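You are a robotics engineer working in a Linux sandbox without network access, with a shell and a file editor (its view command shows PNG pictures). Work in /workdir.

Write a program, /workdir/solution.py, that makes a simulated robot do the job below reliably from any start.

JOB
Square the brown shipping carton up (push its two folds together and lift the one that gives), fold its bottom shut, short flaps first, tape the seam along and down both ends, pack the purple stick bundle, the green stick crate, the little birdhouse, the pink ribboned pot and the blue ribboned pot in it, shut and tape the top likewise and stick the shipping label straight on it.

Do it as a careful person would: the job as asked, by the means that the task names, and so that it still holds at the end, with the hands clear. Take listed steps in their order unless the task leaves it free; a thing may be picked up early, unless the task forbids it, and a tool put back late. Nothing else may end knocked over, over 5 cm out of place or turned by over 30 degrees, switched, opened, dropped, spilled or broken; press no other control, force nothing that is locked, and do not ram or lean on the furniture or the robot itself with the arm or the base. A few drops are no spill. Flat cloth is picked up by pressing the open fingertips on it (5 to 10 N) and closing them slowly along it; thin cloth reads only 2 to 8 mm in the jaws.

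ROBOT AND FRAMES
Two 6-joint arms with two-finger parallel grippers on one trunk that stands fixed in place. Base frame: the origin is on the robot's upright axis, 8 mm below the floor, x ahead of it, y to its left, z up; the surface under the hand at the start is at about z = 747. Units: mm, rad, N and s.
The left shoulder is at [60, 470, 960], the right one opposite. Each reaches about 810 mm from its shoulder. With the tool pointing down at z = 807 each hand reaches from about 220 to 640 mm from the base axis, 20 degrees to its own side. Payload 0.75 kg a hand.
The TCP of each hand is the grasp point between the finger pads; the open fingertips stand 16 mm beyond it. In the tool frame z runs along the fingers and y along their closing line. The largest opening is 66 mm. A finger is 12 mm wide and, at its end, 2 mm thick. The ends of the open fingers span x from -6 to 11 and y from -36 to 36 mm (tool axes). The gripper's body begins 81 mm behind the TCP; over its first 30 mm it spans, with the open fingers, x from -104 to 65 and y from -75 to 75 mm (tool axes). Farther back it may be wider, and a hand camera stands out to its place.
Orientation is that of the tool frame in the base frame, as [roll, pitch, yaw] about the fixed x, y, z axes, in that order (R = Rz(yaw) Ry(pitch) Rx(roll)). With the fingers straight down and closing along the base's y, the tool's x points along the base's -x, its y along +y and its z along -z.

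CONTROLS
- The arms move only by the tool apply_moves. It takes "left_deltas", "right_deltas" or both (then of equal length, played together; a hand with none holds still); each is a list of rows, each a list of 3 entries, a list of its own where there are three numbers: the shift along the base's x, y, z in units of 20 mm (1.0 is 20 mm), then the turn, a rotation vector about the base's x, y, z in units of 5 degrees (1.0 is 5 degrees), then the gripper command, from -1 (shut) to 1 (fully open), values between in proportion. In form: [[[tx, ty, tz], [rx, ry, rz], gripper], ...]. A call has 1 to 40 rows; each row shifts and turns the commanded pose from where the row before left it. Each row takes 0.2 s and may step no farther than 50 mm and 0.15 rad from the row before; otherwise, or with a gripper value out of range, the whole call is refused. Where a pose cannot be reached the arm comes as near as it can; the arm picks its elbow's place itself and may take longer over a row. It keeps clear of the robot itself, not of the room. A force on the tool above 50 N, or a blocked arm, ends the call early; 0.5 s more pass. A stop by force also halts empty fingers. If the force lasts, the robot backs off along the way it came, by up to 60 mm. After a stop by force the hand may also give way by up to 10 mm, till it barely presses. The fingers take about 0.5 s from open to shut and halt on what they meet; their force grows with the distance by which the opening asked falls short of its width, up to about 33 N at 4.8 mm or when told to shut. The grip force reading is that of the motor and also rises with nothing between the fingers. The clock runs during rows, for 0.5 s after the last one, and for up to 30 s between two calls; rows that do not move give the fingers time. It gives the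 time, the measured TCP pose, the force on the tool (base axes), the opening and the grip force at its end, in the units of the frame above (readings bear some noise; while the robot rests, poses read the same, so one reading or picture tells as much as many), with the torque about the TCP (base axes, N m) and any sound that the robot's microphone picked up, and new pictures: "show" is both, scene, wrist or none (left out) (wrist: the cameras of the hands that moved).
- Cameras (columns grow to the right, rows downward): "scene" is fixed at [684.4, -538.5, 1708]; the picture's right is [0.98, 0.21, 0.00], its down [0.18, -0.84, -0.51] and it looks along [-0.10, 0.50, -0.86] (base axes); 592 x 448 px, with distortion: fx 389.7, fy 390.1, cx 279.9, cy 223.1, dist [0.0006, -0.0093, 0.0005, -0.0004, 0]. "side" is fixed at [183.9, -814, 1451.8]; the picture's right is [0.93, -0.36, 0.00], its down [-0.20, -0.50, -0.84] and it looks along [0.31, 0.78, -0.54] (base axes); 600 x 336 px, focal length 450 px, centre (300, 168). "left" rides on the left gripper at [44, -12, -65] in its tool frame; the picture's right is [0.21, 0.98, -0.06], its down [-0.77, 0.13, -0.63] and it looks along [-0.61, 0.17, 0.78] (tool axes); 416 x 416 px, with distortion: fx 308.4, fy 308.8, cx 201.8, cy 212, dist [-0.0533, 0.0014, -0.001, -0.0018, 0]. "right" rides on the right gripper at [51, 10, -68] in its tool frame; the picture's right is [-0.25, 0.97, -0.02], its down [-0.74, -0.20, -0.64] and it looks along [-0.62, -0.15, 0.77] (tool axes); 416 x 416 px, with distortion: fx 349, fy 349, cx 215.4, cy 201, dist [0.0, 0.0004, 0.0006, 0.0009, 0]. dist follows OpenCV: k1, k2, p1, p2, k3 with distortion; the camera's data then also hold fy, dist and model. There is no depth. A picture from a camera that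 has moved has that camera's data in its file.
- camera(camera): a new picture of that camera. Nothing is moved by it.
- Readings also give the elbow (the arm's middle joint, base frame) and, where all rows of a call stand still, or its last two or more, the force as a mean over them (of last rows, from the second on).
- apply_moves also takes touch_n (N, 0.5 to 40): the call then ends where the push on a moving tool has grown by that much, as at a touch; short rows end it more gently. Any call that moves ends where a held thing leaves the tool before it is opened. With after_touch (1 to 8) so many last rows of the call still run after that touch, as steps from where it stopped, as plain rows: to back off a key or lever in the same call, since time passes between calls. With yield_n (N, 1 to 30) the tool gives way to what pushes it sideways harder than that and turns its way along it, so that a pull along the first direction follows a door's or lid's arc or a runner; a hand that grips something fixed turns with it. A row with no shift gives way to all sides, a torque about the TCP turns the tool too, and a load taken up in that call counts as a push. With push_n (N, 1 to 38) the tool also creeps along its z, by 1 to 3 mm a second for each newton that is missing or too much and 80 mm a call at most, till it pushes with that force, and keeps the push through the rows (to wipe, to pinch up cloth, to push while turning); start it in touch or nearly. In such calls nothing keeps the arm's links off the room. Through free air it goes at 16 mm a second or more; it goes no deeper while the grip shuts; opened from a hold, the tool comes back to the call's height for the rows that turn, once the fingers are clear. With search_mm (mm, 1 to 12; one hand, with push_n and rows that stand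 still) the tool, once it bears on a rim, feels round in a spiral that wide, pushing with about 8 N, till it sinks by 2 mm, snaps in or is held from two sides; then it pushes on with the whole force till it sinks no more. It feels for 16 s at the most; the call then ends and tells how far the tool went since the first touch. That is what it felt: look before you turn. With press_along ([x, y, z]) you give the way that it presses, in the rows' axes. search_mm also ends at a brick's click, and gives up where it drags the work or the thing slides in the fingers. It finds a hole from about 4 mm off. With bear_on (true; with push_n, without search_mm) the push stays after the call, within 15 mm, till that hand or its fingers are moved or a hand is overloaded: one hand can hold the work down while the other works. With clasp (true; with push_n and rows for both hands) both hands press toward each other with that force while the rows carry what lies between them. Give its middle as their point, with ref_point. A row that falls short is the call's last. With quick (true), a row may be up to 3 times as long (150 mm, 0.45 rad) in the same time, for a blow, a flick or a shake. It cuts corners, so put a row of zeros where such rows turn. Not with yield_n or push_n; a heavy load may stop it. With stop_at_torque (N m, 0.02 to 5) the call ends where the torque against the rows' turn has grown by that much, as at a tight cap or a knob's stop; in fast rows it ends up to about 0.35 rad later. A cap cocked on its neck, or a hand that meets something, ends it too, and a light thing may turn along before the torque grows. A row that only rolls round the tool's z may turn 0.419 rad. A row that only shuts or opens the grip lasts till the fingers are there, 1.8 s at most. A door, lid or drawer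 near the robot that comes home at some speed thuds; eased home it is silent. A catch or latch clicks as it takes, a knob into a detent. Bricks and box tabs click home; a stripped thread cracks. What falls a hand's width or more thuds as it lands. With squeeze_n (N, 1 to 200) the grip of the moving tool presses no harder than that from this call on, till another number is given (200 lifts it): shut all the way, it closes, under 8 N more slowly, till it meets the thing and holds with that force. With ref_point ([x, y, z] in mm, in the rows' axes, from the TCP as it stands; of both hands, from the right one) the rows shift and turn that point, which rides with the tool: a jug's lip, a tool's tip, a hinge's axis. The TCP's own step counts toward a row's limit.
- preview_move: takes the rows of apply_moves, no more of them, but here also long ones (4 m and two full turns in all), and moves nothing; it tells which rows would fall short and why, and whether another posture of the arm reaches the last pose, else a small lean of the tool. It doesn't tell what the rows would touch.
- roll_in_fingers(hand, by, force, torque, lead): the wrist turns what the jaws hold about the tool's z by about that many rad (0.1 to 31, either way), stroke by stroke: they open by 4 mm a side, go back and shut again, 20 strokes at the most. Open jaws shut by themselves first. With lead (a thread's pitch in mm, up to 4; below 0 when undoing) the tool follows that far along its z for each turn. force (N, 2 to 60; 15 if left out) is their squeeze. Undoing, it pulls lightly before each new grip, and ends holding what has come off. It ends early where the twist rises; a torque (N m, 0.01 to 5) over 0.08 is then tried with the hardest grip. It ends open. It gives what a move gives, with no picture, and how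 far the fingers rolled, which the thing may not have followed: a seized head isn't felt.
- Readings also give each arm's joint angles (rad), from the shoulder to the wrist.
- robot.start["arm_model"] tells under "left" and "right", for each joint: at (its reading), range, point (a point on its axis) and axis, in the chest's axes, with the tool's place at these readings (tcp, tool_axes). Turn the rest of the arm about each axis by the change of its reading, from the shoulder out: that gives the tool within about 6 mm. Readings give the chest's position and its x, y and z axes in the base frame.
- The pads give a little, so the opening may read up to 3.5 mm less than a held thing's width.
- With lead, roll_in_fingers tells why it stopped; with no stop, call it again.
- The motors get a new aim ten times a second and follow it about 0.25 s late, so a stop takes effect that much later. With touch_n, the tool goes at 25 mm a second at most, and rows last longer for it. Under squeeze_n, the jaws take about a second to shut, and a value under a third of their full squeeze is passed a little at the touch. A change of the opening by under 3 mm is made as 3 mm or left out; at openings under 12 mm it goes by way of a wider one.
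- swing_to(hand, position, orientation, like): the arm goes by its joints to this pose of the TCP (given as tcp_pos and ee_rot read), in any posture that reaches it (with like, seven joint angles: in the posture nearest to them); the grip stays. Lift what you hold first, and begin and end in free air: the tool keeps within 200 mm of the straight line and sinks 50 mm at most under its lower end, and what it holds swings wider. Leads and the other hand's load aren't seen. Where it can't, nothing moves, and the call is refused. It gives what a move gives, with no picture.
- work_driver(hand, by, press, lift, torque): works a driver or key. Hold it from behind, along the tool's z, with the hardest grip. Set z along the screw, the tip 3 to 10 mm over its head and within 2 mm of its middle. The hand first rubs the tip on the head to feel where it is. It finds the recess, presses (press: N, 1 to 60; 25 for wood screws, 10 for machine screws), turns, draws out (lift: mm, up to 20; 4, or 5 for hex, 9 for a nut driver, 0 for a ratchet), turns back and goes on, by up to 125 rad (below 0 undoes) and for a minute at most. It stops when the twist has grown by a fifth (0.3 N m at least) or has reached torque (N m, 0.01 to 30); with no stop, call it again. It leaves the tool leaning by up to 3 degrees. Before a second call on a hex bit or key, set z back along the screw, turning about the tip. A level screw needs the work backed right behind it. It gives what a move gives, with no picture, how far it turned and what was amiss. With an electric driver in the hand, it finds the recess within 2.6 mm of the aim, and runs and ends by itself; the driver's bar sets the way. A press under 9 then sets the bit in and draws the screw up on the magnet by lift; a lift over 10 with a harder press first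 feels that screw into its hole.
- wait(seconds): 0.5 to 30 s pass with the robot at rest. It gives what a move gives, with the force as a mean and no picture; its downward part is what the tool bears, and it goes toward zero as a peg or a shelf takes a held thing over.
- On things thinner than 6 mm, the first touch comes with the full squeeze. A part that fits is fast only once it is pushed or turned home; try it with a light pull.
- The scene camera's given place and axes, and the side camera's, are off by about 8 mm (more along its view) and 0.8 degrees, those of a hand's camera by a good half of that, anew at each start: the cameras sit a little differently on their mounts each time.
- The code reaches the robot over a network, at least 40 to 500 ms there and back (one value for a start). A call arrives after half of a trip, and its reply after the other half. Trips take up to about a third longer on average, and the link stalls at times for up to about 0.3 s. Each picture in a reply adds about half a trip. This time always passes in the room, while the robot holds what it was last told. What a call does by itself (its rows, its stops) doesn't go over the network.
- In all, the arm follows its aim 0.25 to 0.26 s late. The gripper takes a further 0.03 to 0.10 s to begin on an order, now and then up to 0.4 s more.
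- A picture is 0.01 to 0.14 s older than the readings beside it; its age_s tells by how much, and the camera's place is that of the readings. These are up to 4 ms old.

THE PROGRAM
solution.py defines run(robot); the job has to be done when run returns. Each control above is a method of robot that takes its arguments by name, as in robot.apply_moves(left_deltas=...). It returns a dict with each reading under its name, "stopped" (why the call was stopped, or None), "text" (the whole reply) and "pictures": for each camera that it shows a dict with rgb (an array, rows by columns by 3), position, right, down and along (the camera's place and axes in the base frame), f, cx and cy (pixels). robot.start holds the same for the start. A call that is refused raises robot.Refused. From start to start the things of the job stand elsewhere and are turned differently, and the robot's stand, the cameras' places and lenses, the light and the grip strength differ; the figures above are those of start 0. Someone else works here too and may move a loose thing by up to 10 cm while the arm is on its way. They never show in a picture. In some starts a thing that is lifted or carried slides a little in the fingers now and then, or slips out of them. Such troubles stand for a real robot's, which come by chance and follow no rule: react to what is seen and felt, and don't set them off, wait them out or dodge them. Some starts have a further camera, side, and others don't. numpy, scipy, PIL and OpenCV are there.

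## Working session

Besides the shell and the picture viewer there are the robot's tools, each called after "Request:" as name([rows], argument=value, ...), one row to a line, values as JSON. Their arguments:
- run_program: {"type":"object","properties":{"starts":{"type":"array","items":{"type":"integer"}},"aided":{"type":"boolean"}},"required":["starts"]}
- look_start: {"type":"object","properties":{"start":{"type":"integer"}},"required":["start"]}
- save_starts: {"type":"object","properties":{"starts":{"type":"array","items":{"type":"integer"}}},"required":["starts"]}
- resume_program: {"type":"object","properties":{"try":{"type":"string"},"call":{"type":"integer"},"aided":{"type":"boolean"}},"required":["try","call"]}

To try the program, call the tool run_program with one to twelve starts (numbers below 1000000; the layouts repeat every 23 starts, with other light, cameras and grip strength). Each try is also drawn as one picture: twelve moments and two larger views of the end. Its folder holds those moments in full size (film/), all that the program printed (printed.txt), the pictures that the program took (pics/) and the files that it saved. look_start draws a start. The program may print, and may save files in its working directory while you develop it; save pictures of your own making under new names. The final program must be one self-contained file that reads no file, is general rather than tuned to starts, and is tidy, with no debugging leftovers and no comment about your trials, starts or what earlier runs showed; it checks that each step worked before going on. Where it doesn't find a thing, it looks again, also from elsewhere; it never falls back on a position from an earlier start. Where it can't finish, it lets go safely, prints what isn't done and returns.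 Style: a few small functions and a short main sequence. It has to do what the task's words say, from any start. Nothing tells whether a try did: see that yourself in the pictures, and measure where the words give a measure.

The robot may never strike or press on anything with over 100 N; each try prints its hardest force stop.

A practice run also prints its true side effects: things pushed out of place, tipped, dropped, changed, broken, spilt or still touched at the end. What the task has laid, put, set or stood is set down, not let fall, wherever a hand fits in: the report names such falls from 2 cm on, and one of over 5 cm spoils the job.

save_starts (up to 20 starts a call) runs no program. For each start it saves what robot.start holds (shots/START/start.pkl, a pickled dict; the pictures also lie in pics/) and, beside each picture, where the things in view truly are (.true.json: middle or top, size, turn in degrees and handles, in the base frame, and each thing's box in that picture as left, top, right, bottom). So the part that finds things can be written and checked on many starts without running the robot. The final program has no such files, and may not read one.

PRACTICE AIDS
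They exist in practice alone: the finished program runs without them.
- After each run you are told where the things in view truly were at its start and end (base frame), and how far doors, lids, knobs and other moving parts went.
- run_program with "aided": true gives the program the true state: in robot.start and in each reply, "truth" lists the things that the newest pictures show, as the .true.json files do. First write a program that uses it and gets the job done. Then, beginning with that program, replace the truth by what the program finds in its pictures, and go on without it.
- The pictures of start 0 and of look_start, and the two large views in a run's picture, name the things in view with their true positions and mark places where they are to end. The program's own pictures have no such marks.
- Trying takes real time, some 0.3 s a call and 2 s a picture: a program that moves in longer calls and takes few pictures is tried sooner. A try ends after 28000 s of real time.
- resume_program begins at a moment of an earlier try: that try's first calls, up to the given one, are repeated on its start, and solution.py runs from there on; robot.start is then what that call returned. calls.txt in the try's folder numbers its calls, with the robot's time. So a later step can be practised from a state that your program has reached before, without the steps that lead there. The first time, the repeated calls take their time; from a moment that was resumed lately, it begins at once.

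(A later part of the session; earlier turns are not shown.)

View /workdir/tmp/m.png

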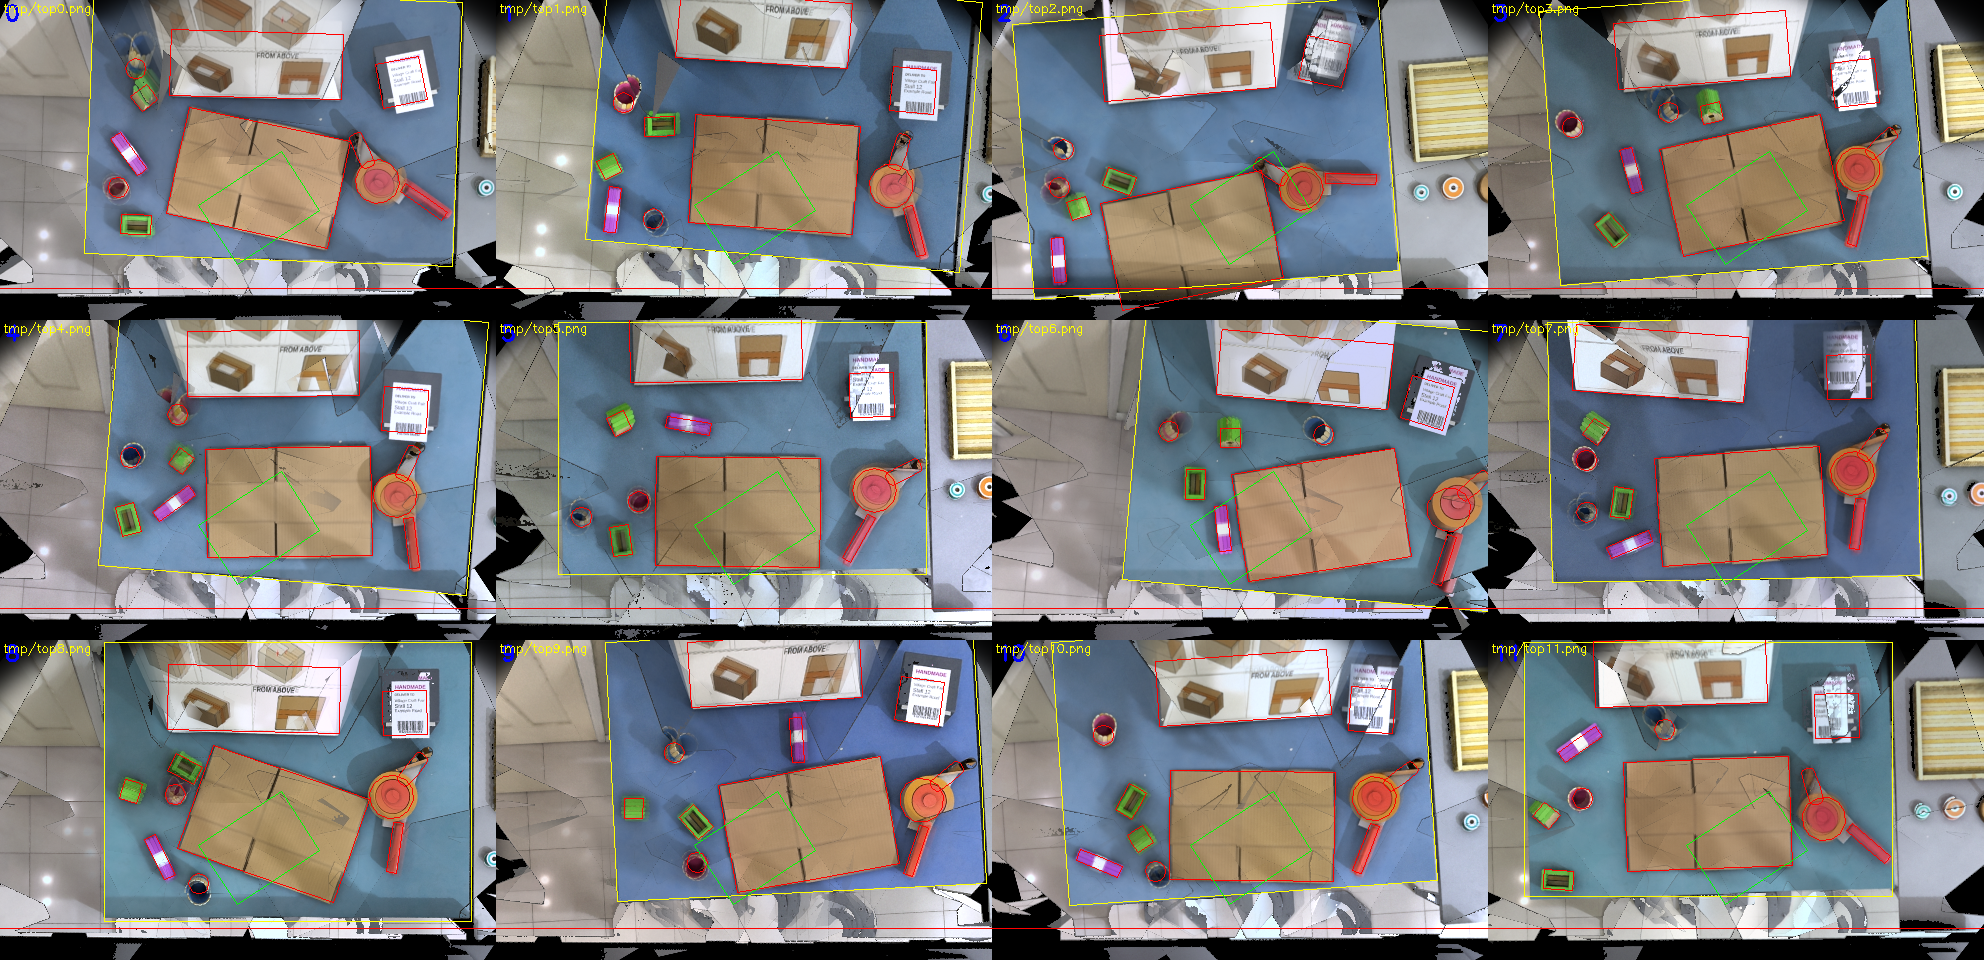

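```bash
cd /workdir && ls && wc -l src/*.py dev.py && cat solution.py && cat d.sh && cat src/a_arm.py
```

```text
__pycache__
an1.py
an10.py
an11.py
an12.py
an13.py
an14.py
an15.py
an16.py
an17.py
an18.py
an19.py
an2.py
an20.py
an21.py
an22.py
an3.py
an4.py
an5.py
an6.py
an7.py
an8.py
an9.py
both.sh
cam.py
d.sh
dev.py
ex1.py
hands.sh
jf.py
jq.py
last.sh
lib0.py
log.txt
mont.py
pics
runs
shots
show.sh
solution.py
src
start0
tmp
zoom.py
  287 src/a_arm.py
  112 src/b_shapes.py
  158 src/c_rig.py
  145 src/d_camera.py
  240 src/e_sight.py
  102 src/f_square.py
  109 src/g_fold.py
   74 src/h_tape.py
   88 src/i_pack.py
   11 src/j_label.py
  109 dev.py
 1435 total
import sys; sys.path.insert(0,'/workdir')
from dev import *
KEEP.clear()
@halting
def run(robot):
    rig=setup(robot);rig.room={'table':[Block(Pose((500,0,735)),(2000,2000,200))],'back':[Block(Pose((900,0,735)),(520,2000,600))]}
    V=survey(rig);log(len(V))
    pickle.dump(dict(V=V,T=T,arms=rig.arms),open('survey.pkl','wb'))
    return V
if __name__=='__main__':
  import dev
  N=[]
  for s in range(0,23,3):
    o=[];dry(lambda r:run(r),s);V=pickle.load(open('survey.pkl','rb'))['V']
    P=grid(np.arange(200,781,50),np.arange(560,-601,-50),(740,));n=0
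    for v in V:
        p=v.project(P).round().astype(int);ok=(p>=0).all(1)&(p<v.camera.size).all(1);p=np.clip(p,0,np.array(v.camera.size)-1)
        fin=np.zeros(v.rgb.shape[:2],np.uint8);H=hand_points(66)[-84:];H=H[H[:,2]>-40]
        for sd in(1,-1): cv2.fillConvexPoly(fin,cv2.convexHull(v.project(v.camera.arm.pose_at(v.motors)(H[H[:,1]*sd>0])).astype(np.int32)),1)
        n=n+(ok&(fin[p[:,1],p[:,0]]==0))
    N.append(n.reshape(12,-1))
  print(np.min(N,0));print(np.degrees([v.motors for v in V[:15]]).round())
OMP_NUM_THREADS=1 OPENBLAS_NUM_THREADS=1 python3 solution.py 2>&1 | grep -v '^##\| T \|^   q\|^ *[~^]*$' | cut -c1-200 | tail -${1:-8}
import re
from collections import namedtuple
from functools import lru_cache, partial
from itertools import combinations, product

import cv2
import numpy as np
from scipy import ndimage
from scipy.optimize import least_squares, minimize
from scipy.spatial import cKDTree
from scipy.spatial.transform import Rotation

X, Y, Z = np.eye(3)


class Trouble(Exception):
    """A step could not be done."""


def expect(condition, complaint):
    if not condition:
        raise Trouble(complaint)


# ---------------------------------------------------------------- geometry

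def vec(*values):
    return np.array(values, float)


def unit(v):
    return np.asarray(v, float) / np.linalg.norm(v)


def spin(rotvec):
    return cv2.Rodrigues(np.asarray(rotvec, float))[0]


def turn(axis, degrees):
    return spin(unit(axis) * np.radians(degrees))


def rotvec(matrix):
    return cv2.Rodrigues(matrix)[0][:, 0]


def axes(z, x=None, y=None):
    """The rotation with this z axis whose x (or y) axis is nearest to the given one."""
    z = unit(z)
    x = unit(np.cross(y, z) if x is None else x - z * (x @ z))
    return np.stack([x, np.cross(z, x), z], 1)


class Pose:
    """A rigid frame; `pose @ other` chains frames and `pose(points)` maps points."""

    def __init__(self, p=(0, 0, 0), R=np.eye(3)):
        self.p, self.R = np.array(p, float), np.array(R, float)

    def __matmul__(self, other):
        return Pose(self(other.p), self.R @ other.R)

    def __call__(self, points):
        return np.asarray(points, float) @ self.R.T + self.p

    def __add__(self, shift):
        return Pose(self.p + shift, self.R)

    @property
    def inv(self):
        return Pose(-self.p @ self.R, self.R.T)

    @property
    def yaw(self):
        return np.degrees(np.arctan2(self.R[1, 0], self.R[0, 0]))

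    def toward(self, other, part):
        return Pose(self.p + (other.p - self.p) * part, spin(rotvec(other.R @ self.R.T) * part) @ self.R)


def placed(point, at, R):
    """The frame with rotation R whose own `point` lies `at` the given place."""
    return Pose(at - R @ point, R)


# ---------------------------------------------------------------- arms

UPPER_ARM, FOREARM, HAND, ELBOW_CRANK, REACH = 305.9, 300.0, 199.7, 0.1974, 598
JOINT_MIN = vec(-3.054, -1.815, 0.21, -3.054, -1.832, -3.054)
JOINT_MAX = vec(3.054, 1.221, 3.106, 3.054, 2.199, 3.054)
JOINT_FRICTION = np.radians([0.24, 0.7, 0.55, 0.28, 0.33, 0.3])
JOINT_SAG = np.radians([0, 0.22, 0.1, 0.9, 0.4, 0])
JOINT_STIFFNESS = vec(150, 270, 270, 95, 95, 20)
OPEN, ROW_SECONDS = 66.0, 0.2
TIP, NO_LOAD = vec(0, 0, 16), (0.0, (0, 0, 0))


def forward(q):
    """The tool's pose and the elbow's place, from the shoulder."""
    waist = spin(Z * q[0])
    elbow = waist @ spin(Y * (q[1] + ELBOW_CRANK))[:, 2] * UPPER_ARM
    forearm = waist @ spin(Y * (q[1] + q[2]))
    R = forearm @ spin(Z * q[3]) @ spin(Y * q[4]) @ spin(Z * q[5])
    return Pose(elbow + forearm[:, 2] * FOREARM + R[:, 2] * HAND, R), elbow


def inverse(pose):
    """The joint angles for a tool pose from the shoulder, with the wrist bent either way."""
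    wrist = pose.p - pose.R[:, 2] * HAND
    bend = np.arccos(np.clip((wrist @ wrist - UPPER_ARM ** 2 - FOREARM ** 2) / (2 * UPPER_ARM * FOREARM), -1, 1))
    lift = np.arctan2(np.hypot(*wrist[:2]), wrist[2])
    lift -= np.arctan2(FOREARM * np.sin(bend), UPPER_ARM + FOREARM * np.cos(bend))
    waist = np.arctan2(wrist[1], wrist[0])
    M = (spin(Z * waist) @ spin(Y * (lift + bend))).T @ pose.R
    return [vec(waist, lift - ELBOW_CRANK, bend + ELBOW_CRANK, np.arctan2(s * M[1, 2], s * M[0, 2]),
                s * np.arccos(np.clip(M[2, 2], -1, 1)), np.arctan2(s * M[2, 1], -s * M[2, 0])) for s in (1, -1)]


def joint_margin(q):
    return min((q - JOINT_MIN).min(), (JOINT_MAX - q).min())


def slack(q):
    """How far the joints are from their limits, the arm from being stretched out and the hand from the forearm."""
    bracket = np.arccos(-0.88 * np.sin(q[4]) * np.cos(q[5]) - 0.46 * np.cos(q[4]))
    return min(joint_margin(q) - 0.04, q[2] - 0.52, bracket - 0.5)


def stride(a, b):
    """The step between two postures, in rows."""
    p, q = forward(a)[0], forward(b)[0]
    return max(np.abs(b - a).max() / 0.22, np.linalg.norm(q.p - p.p) / 44, np.linalg.norm(q.R - p.R) / 0.186)


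def joint_torque(q, load, force, at):
    """N m on each joint from the arm's weight with a load (kg, place), and from a force at a point of the tool."""
    tool, elbow = forward(q)
    wrist = tool.p - tool.R[:, 2] * HAND
    across, along = spin(Z * q[0])[:, 1], unit(wrist - elbow)
    points = np.array([Z * 0, Z * 0, elbow, wrist, wrist, wrist])
    hinges = np.array([Z, across, across, along, spin(along * q[3]) @ across, tool.R[:, 2]])
    masses = [(0.8, elbow * 0.7, 2), (0.74, elbow + (wrist - elbow) * 0.63, 3), (0.67, tool((-10, 0, -110)), 6),
              (load[0], tool(load[1]), 6)]
    levers = sum(kg * (place - points) * (np.arange(6) < carriers)[:, None] for kg, place, carriers in masses)
    weight = 9.81e-3 * (levers[:, 0] * hinges[:, 1] - levers[:, 1] * hinges[:, 0])
    return weight, 1e-3 * (np.cross(hinges, tool(at) - points) @ force)


class Step:
    """A goal for a hand: a pose or joint angles, an opening, and the force it is to press with there."""

    def __init__(self, to=None, grip=None, force=(0, 0, 0)):
        self.to, self.grip, self.force = to, grip, np.array(force, float)

    @classmethod
    def of(cls, goal):
        return goal if isinstance(goal, cls) else cls(grip=goal) if goal is None or np.isscalar(goal) else cls(goal)


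def steps_of(way):
    """A way is a list of steps, poses, openings and pauses, or a list of legs that are such lists."""
    return [step for leg in way for step in steps_of(leg)] if isinstance(way, (list, tuple)) else [Step.of(way)]


class Arm:
    """One arm: its calibration, its aim, and the lead that its soft joints need."""

    def __init__(self, name, reply):
        self.name, self.side = name, 1 if name == "left" else -1
        self.signs = vec(-self.side, 1, 1, -self.side, 1, -self.side)
        self.mount = vec(60, 470 * self.side, 960)
        self.base, self.offsets = Pose(self.mount), np.zeros(6)
        self.unload()
        self.read(reply)
        self.grip, self.camera = self.width, Camera(self, reply["pictures"][name])
        self.restart()

    def unload(self):
        self.held, self.hold, self.load, self.contact, self.cargo = None, None, NO_LOAD, TIP, TIP

    def read(self, reply):
        self.motors = np.array(reply[self.name + "_joint angles"])[[0, 1, 3, 4, 5, 6]] * self.signs
        self.told = Pose(reply[self.name + "_tcp_pos"],
                         Rotation.from_euler("xyz", reply[self.name + "_ee_rot"]).as_matrix())
        self.width = reply[self.name + "_grip_width"]

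    def restart(self):
        """Takes the measured pose as the aim, as the robot does after a stop."""
        self.aim, self.sure = self.motors.copy(), False
        sag = 0.85 * JOINT_SAG * joint_torque(self.motors, NO_LOAD, Z * 0, TIP)[0]
        self.command = forward(self.motors - sag)[0] + self.mount
        self.drag, self.trim, self.force = np.zeros(6), np.zeros(6), np.zeros(3)

    @property
    def row(self):
        return self.aim, self.grip, self.force

    def pose_at(self, motors):
        return self.base @ forward(motors + self.offsets)[0]

    @property
    def pose(self):
        return self.pose_at(self.motors)

    @property
    def goal(self):
        return self.pose_at(self.aim)

    def postures(self, pose):
        return [q - self.offsets for q in inverse(self.base.inv @ pose)]

    def solve(self, pose, near):
        q = self.postures(pose)[int(near[4] + self.offsets[4] < 0)]
        return q + 2 * np.pi * np.round((near - q) / (2 * np.pi))

    def trace(self, way):
        """The least slack along a way in the better posture, with the joint angles and openings that it passes."""
        steps, opening = [], self.grip
        for step in steps_of(way):
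            opening = opening if step.grip is None else step.grip
            steps.append((steps[-1][0] if step.to is None else step.to, opening))
        options = []
        for first in self.postures(steps[0][0]):
            rows, least = [(first, steps[0][1])], min(slack(first), 2.5 * abs(first[4]) - 0.1)
            for (a, _), (b, opening) in zip(steps, steps[1:]):
                count = int(np.linalg.norm(a.R - b.R) / 0.3 + np.linalg.norm(a.p - b.p) / 25) + 1
                for part in np.arange(1, count + 1) / count if least > -0.5 else ():
                    q = self.solve(a.toward(b, part), rows[-1][0])
                    least = min(least, slack(q), 2.5 * q[4] * np.sign(first[4]) - 0.1, 0.5 - abs(q[3] - rows[-1][0][3]) / 4)
                    rows.append((q, opening))
            options.append((min(least, 0.3) - 0.01 * abs(first[3]), rows))
        return max(options, key=lambda option: option[0])

    def body(self, q, opening):
        """Points on the forearm, the hand and what it holds."""
        tool, elbow = forward(q + self.offsets)
        forearm = Pose(elbow, spin(Z * q[0]) @ spin(Y * (q[1] + q[2])))
        held = self.width if opening == 0 == self.grip else 0
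        points = [forearm(FOREARM_POINTS), tool(hand_points(round(max(opening, held)))), tool(self.cargo)]
        return self.base(np.vstack(points))

    def seconds(self, row, step, speed, rate):
        q, grip, force = row
        if step.to is None:
            return 0
        a, b = self.pose_at(q), step.to if isinstance(step.to, Pose) else self.pose_at(step.to)
        angle = np.linalg.norm(rotvec(b.R @ a.R.T) if isinstance(step.to, Pose) else step.to - q)
        return max(np.linalg.norm(b.p - a.p) / speed, np.degrees(angle) / rate, np.linalg.norm(step.force - force) / 20)

    def leg(self, row, step, count):
        """So many rows of (joint angles, opening, force) from this row to the step; poses in a straight line."""
        q, grip, force = row
        if step.to is None:
            return [(q, grip if step.grip is None else step.grip, force)] * count
        start, rows = self.pose_at(q), []
        for part in np.arange(1, count + 1) / count:
            if isinstance(step.to, Pose):
                q = self.solve(start.toward(step.to, part), q)
                if joint_margin(q) < -0.03 or q[2] < JOINT_MIN[2] + 0.02:
                    raise Trouble(f"the {self.name} arm cannot reach {np.round(step.to.p)}")
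            else:
                q = row[0] + (step.to - row[0]) * part
            opening = grip if step.grip is None else grip + (step.grip - grip) * part
            rows.append((q, opening, force + (step.force - force) * part))
        return rows

    def correct(self):
        """A joint that fell short gets more lead; one that went too far is led the other way."""
        miss = self.aim - self.motors
        way = np.sign(miss) * (np.abs(miss) > 0.0015)
        self.trim = np.clip(self.trim + miss * (way * self.drag > 0.7), -0.03, 0.03)
        self.drag = np.where(way, way, self.drag)

    def rows_to(self, q, grip, force):
        """The shift and turn of the command that bring the motors to q, against friction and gravity."""
        step = q - self.aim
        self.drag += (np.sign(step) - self.drag) * (1 - np.exp(-np.abs(step) / 0.005))
        self.trim *= np.exp(-np.abs(step).max() / 0.5)
        torque, push = joint_torque(q, self.load, force, self.contact)
        friction = JOINT_FRICTION + np.radians(0.08) * abs(torque[1]) * vec(0, 1, 0, 0, 0, 0)
        lead = self.drag * friction - JOINT_SAG * torque + push / JOINT_STIFFNESS + self.trim
        command = forward(np.clip(q + lead, JOINT_MIN + 0.02, JOINT_MAX - 0.02))[0] + self.mount
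        shift, twist = command.p - self.command.p, rotvec(command.R @ self.command.R.T)
        part = 1 / max(1, np.linalg.norm(shift) / 49, np.linalg.norm(twist) / 0.148)
        self.aim, self.command, self.grip, self.force = q, self.command.toward(command, part), grip, force
        return [(shift * part / 20).tolist(), (np.degrees(twist) * part / 5).tolist(),
                float(np.clip(2 * grip / OPEN - 1, -1, 1))]
```

```bash
cd /workdir && cat src/b_shapes.py src/c_rig.py
```

```text
# ---------------------------------------------------------------- shapes

DOWN = axes(-Z, -X)
CARD, HALF_WIDTH, HALF_LENGTH, RIM, FLAP_END = 3.5, 86.7, 121.7, 47.0, 136.0
LID = RIM + 1.5 * CARD
BACK, LEFT, FRONT, RIGHT = range(4)
SHUT = (90, 90, 90, 90)


class Block:
    """A box about the origin of a frame, its upright edges rounded by some radius."""

    def __init__(self, pose, size, radius=0):
        self.pose, self.half, self.radius = pose, np.array(size, float) / 2, radius

    def distance(self, points):
        d = np.abs((points - self.pose.p) @ self.pose.R) - self.half
        flat = d[..., :2] + self.radius
        flat = np.linalg.norm(np.maximum(flat, 0), axis=-1) + np.minimum(flat.max(-1), 0) - self.radius
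        return np.hypot(np.maximum(flat, 0), np.maximum(d[..., 2], 0)) + np.minimum(np.maximum(flat, d[..., 2]), 0)

    def outline(self, *levels):
        """Points round the block at levels from -1 (its foot) to 1 (its top)."""
        angles = np.radians(np.arange(0, 360, 30 if self.radius else 45))
        ways = np.stack([np.cos(angles), np.sin(angles), 0 * angles], 1)
        ring = np.sign(ways.round(3)) * (self.half - self.radius) + ways * self.radius
        return self.pose(np.vstack([ring + Z * self.half * level for level in levels]))

    def filling(self):
        return self.pose(grid(*(np.linspace(-half, half, int(half / 10) + 2) for half in self.half)))


class Cloud:
    """A body that is known by points on it."""

    def __init__(self, points):
        self.tree = cKDTree(points)

    def distance(self, points):
        return self.tree.query(points, distance_upper_bound=70)[0] - 20


def clearance(points, blocks):
    """The least distance of each set of points from the blocks."""
    return np.min([block.distance(points).min(-1) for block in blocks], 0)


def grid(xs, ys, zs):
    return np.stack(np.meshgrid(xs, ys, zs, indexing="ij"), -1).reshape(-1, 3).astype(float)


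FOREARM_POINTS = grid((-25, 25), (-30, 30), np.linspace(30, 300, 8))


@lru_cache
def hand_points(opening):
    """Points on the fingers, their rail, both cameras and the wrist, in the tool frame."""
    parts = [grid((-18, 22), np.linspace(-76, 76, 7), (-81, -103)), grid((50, 65), (-18, 18), (-75, -95)),
             grid((-60, -85, -110), (-25, 0, 25), (-102, -143)), grid((-35, 0, 35), (-35, 0, 35), (-130, -165, -200))]
    for z in (16, 6, -6, -20, -34, -48, -65):
        half, thick = np.interp(z, (-48, 16), (27, 6)), np.interp(z, (-48, 16), (26, 3))
        parts += [grid((-half, 0, half), side * (opening / 2 + vec(0, thick)), (z,)) for side in (1, -1)]
    return np.vstack(parts)


class Carton:
    """The tube about its middle: x to the back wall, y to the left one, z to the upper flaps.

    Shear and flap angles are in degrees; a flap counts inward from the plane of its wall."""

    def __init__(self, pose, shear=0, upper=(0, 0, 0, 0), lower=(0, 0, 0, 0)):
        self.pose, self.shear, self.upper, self.lower = pose, shear, np.array(upper, float), np.array(lower, float)

    def but(self, **changes):
        return Carton(**{**vars(self), **changes})

    def wall(self, side):
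        """The middle of a wall, with x pointing out of the carton."""
        skew, R = turn(Z, -self.shear), turn(Z, 90 * side)
        if side in (BACK, FRONT):
            return self.pose @ Pose(skew @ R @ X * HALF_WIDTH, R)
        return self.pose @ Pose(R @ X * HALF_LENGTH, skew @ R)

    def flap(self, side, angle, end=1):
        """The middle of a flap's hinge, with z along the flap and x out of its outer face."""
        height = RIM + CARD * (side in (BACK, FRONT))
        return self.wall(side) @ Pose(Z * height * end, turn(X, 90 - 90 * end) @ turn(Y, -angle))

    def panels(self):
        """The corners of each wall and flap."""
        panels = []
        for side, half in enumerate((HALF_LENGTH, HALF_WIDTH) * 2):
            flap = grid((-1, 1), (3 - half, half - 3), (0, 84 + CARD * (side % 2)))
            panels += [self.wall(side)(grid((-1, 1), (-half, half), (-50, 50))),
                       self.flap(side, self.upper[side])(flap), self.flap(side, self.lower[side], -1)(flap)]
        return panels

    def bulk(self):
        """The carton as one solid, and the flaps that stand out from it."""
        top, foot = (max(LID, RIM + 89 * np.cos(np.radians(angles)).max()) for angles in (self.upper, self.lower))
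        skew = 2 * HALF_WIDTH * abs(np.sin(np.radians(self.shear)))
        size = (2 * HALF_WIDTH + CARD, 2 * HALF_LENGTH + CARD + skew, top + foot)
        return [Block(self.pose @ Pose(Z * (top - foot) / 2), size)] + [
            Block(self.flap(side, angle) @ Pose((-15, 0, 44)), (34, 240 - 70 * (side % 2), 88))
            for side, angle in enumerate(self.upper) if angle < 0]

    def lining(self):
        """The walls and upper flaps, thickened outward, for work inside the carton."""
        return [Block(frame @ Pose((40 - CARD / 2, 0, middle)), (80, 240 - 70 * (side % 2), height)) for side in range(4)
                for frame, middle, height in ((self.wall(side), 0, 100), (self.flap(side, self.upper[side]), 44, 88))]


# ---------------------------------------------------------------- moving

class Rig:
    """The robot with both arms, moved in true poses, and what it knows of the table."""

    def __init__(self, robot):
        self.robot, self.room, self.things, self.packed = robot, {}, {}, {}
        self.table = self.place = self.carton = None
        self.left, self.right = self.arms = Arm("left", robot.start), Arm("right", robot.start)

    def note(self, reply):
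        self.reply = reply
        for arm in self.arms:
            arm.read(reply)
        return reply

    def play(self, tracks):
        """Runs lists of (joint angles, opening, force), one entry a row; an arm without a list keeps its aim."""
        count, done = len(next(iter(tracks.values()))), 0
        tracks = {arm: tracks.get(arm, [arm.row] * count) for arm in self.arms}
        while done < count:
            rows = {arm.name + "_deltas": [arm.rows_to(*entry) for entry in track[done:done + 40]]
                    for arm, track in tracks.items()}
            stopped = self.note(self.robot.apply_moves(**rows))["stopped"]
            if not stopped:
                done += 40
                continue
            for arm in self.arms:
                arm.restart()
            if "left the tool" not in stopped:
                raise Trouble(stopped)
            done = min(done + int(re.search(r"\d+|$", stopped)[0] or 40) - 1, count - 1)

    def move(self, ways, speed=130, rate=32):
        """Leads each arm along its way, step by step in time with the other."""
        tracks = {arm: [arm.row] for arm in ways}
        for stage in zip(*map(steps_of, ways.values())):
            stage = dict(zip(ways, stage))
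            seconds = max(arm.seconds(tracks[arm][-1], step, speed, rate) for arm, step in stage.items())
            for arm, step in stage.items():
                tracks[arm] += arm.leg(tracks[arm][-1], step, max(1, int(np.ceil(seconds / ROW_SECONDS - 0.01))))
        self.play(self.smooth(tracks))

    @staticmethod
    def smooth(tracks):
        """Splits the rows that are too long."""
        out = {arm: [] for arm in tracks}
        for k in range(1, len(next(iter(tracks.values())))):
            parts = int(max(stride(t[k - 1][0], t[k][0]) for t in tracks.values())) + 1
            for arm, t in tracks.items():
                out[arm] += [(q, *t[k][1:]) for q in np.linspace(t[k - 1][0], t[k][0], parts + 1)[1:]]
        return out

    def go(self, arm, *way, **pace):
        self.move({arm: way}, **pace)

    def both(self, ways, **pace):
        self.move(dict(zip(self.arms, ways)), **pace)

    def settle(self, *arms, within=1.5):
        """In free air, trims the commands until the hands are at their aims."""
        for _ in range(4):
            off = [arm for arm in arms if np.linalg.norm(arm.pose.p - arm.goal.p) > within]
            if not off:
                return
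            for arm in off:
                arm.correct()
            self.play({arm: [arm.row] for arm in off})

    def swing(self, arm):
        """Tells the robot the arm's command and posture outright, where rows only tell changes."""
        try:
            self.note(self.robot.swing_to(hand=arm.name, position=arm.command.p.tolist(),
                                          orientation=Rotation.from_matrix(arm.command.R).as_euler("xyz").tolist(),
                                          like=np.insert(arm.aim * arm.signs, 2, 0).tolist()))
        except self.robot.Refused as refusal:
            arm.restart()
            raise Trouble(str(refusal))
        arm.sure = True

    def other(self, arm):
        return self.arms[arm is self.left]

    def blocks(self, arm, without=()):
        """What is in an arm's way."""
        other = self.other(arm)
        room = {**self.room, "other arm": [Cloud(other.body(other.aim, other.grip))]}
        return [block for name, blocks in room.items() if name not in without for block in blocks]

    @staticmethod
    def leeway(arm, way, blocks, needed=-15):
        """The least room along a way, in mm: to the blocks, and to the arm's limits at 100 mm a radian."""
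        if np.linalg.norm(steps_of(way)[0].to(-Z * HAND) - arm.mount) > REACH + 15:
            return -np.inf
        least, rows = arm.trace(way)
        if 100 * least < needed:
            return 100 * least - 100
        return min(100 * least, clearance(np.vstack([arm.body(*row) for row in rows]), blocks))

    def choose(self, arm, ways, without=(), enough=15, least=-8):
        """The first of the ways with enough leeway, else the one with the most."""
        blocks, best = self.blocks(arm, without), None
        for way in ways:
            leeway = self.leeway(arm, way, blocks, least)
            if leeway > least:
                least, best = leeway, way
            if leeway >= enough:
                break
        if best is None:
            raise Trouble(f"the {arm.name} arm has no room for its work")
        return best

    def route(self, arm, goal, opening):
        """Postures that lead the arm through free air to a goal."""
        blocks, chance = self.blocks(arm), np.random.default_rng(0)
        parts = np.linspace(0, 1, 8 + int(2 * stride(arm.aim, goal)))[:, None]
        bulges = np.hstack([np.interp(parts, (0, 0.1, 0.5, 0.9, 1), row) for row in np.eye(5)[1:4]])
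        line = arm.aim + (goal - arm.aim) * np.interp(parts, (0, 0.1, 0.9, 1), (0, 0.04, 0.96, 1))
        best, detour, route = -np.inf, np.zeros((3, 6)), line
        for trial in range(150):
            bends = -vec(0, 0.1, 0, 0, 0, 0) * trial + np.zeros((3, 1))
            if trial > 6:
                bends = 0.9 * detour + chance.normal(0, chance.uniform(0.03, 0.3), (3, 6)) * (1, 1, 1, 1, 0, 1)
            way = np.clip(line + bulges @ bends, np.minimum(JOINT_MIN + 0.1, line), np.maximum(JOINT_MAX - 0.1, line))
            points = np.array([arm.body(q, opening) for q in way])
            room = np.minimum(clearance(points, blocks), [100 * slack(q) + 30 for q in way])
            wanted = np.min([room[k] - 3 + 0.2 * np.abs(points - points[k]).max((1, 2)) for k in (0, -1)], 0)
            spare = (room - np.minimum(wanted, 30)).min()
            if spare > best:
                best, detour, route = spare, bends, way
            if best >= -trial / 10:
                return route
        if best < -22:
            raise Trouble(f"the {arm.name} arm finds no free way")
        return route

    def travel(self, ways):
        """Takes the arms through free air to the first steps of their ways, in postures that suit the rest."""
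        for arm, way in ways.items():
            goal, opening = arm.trace(way)[1][0]
            route = list(self.route(arm, goal, max(opening, arm.grip)))
            if goal[4] * arm.aim[4] < 0:
                route = self.flip_wrist(arm, route)
            self.play(self.smooth({arm: [arm.row] + [(q, opening, Z * 0) for q in route]}))
            if not arm.sure or np.abs(arm.motors - goal).max() > 0.5:
                self.swing(arm)
        self.settle(*ways)

    def flip_wrist(self, arm, route):
        """Follows a route until the wrist is bent the other way; rows cannot lead it through straight."""
        bends = np.array(route)[:, 4] * np.sign(arm.aim[4])
        before, after = max((bends > 0.15).sum(), 1), min((bends > -0.15).sum(), len(route) - 1)
        self.play(self.smooth({arm: [arm.row] + [(q, arm.grip, Z * 0) for q in route[:before]]}))
        arm.aim, arm.command = route[after], forward(route[after])[0] + arm.mount
        self.swing(arm)
        return route[after:]
```

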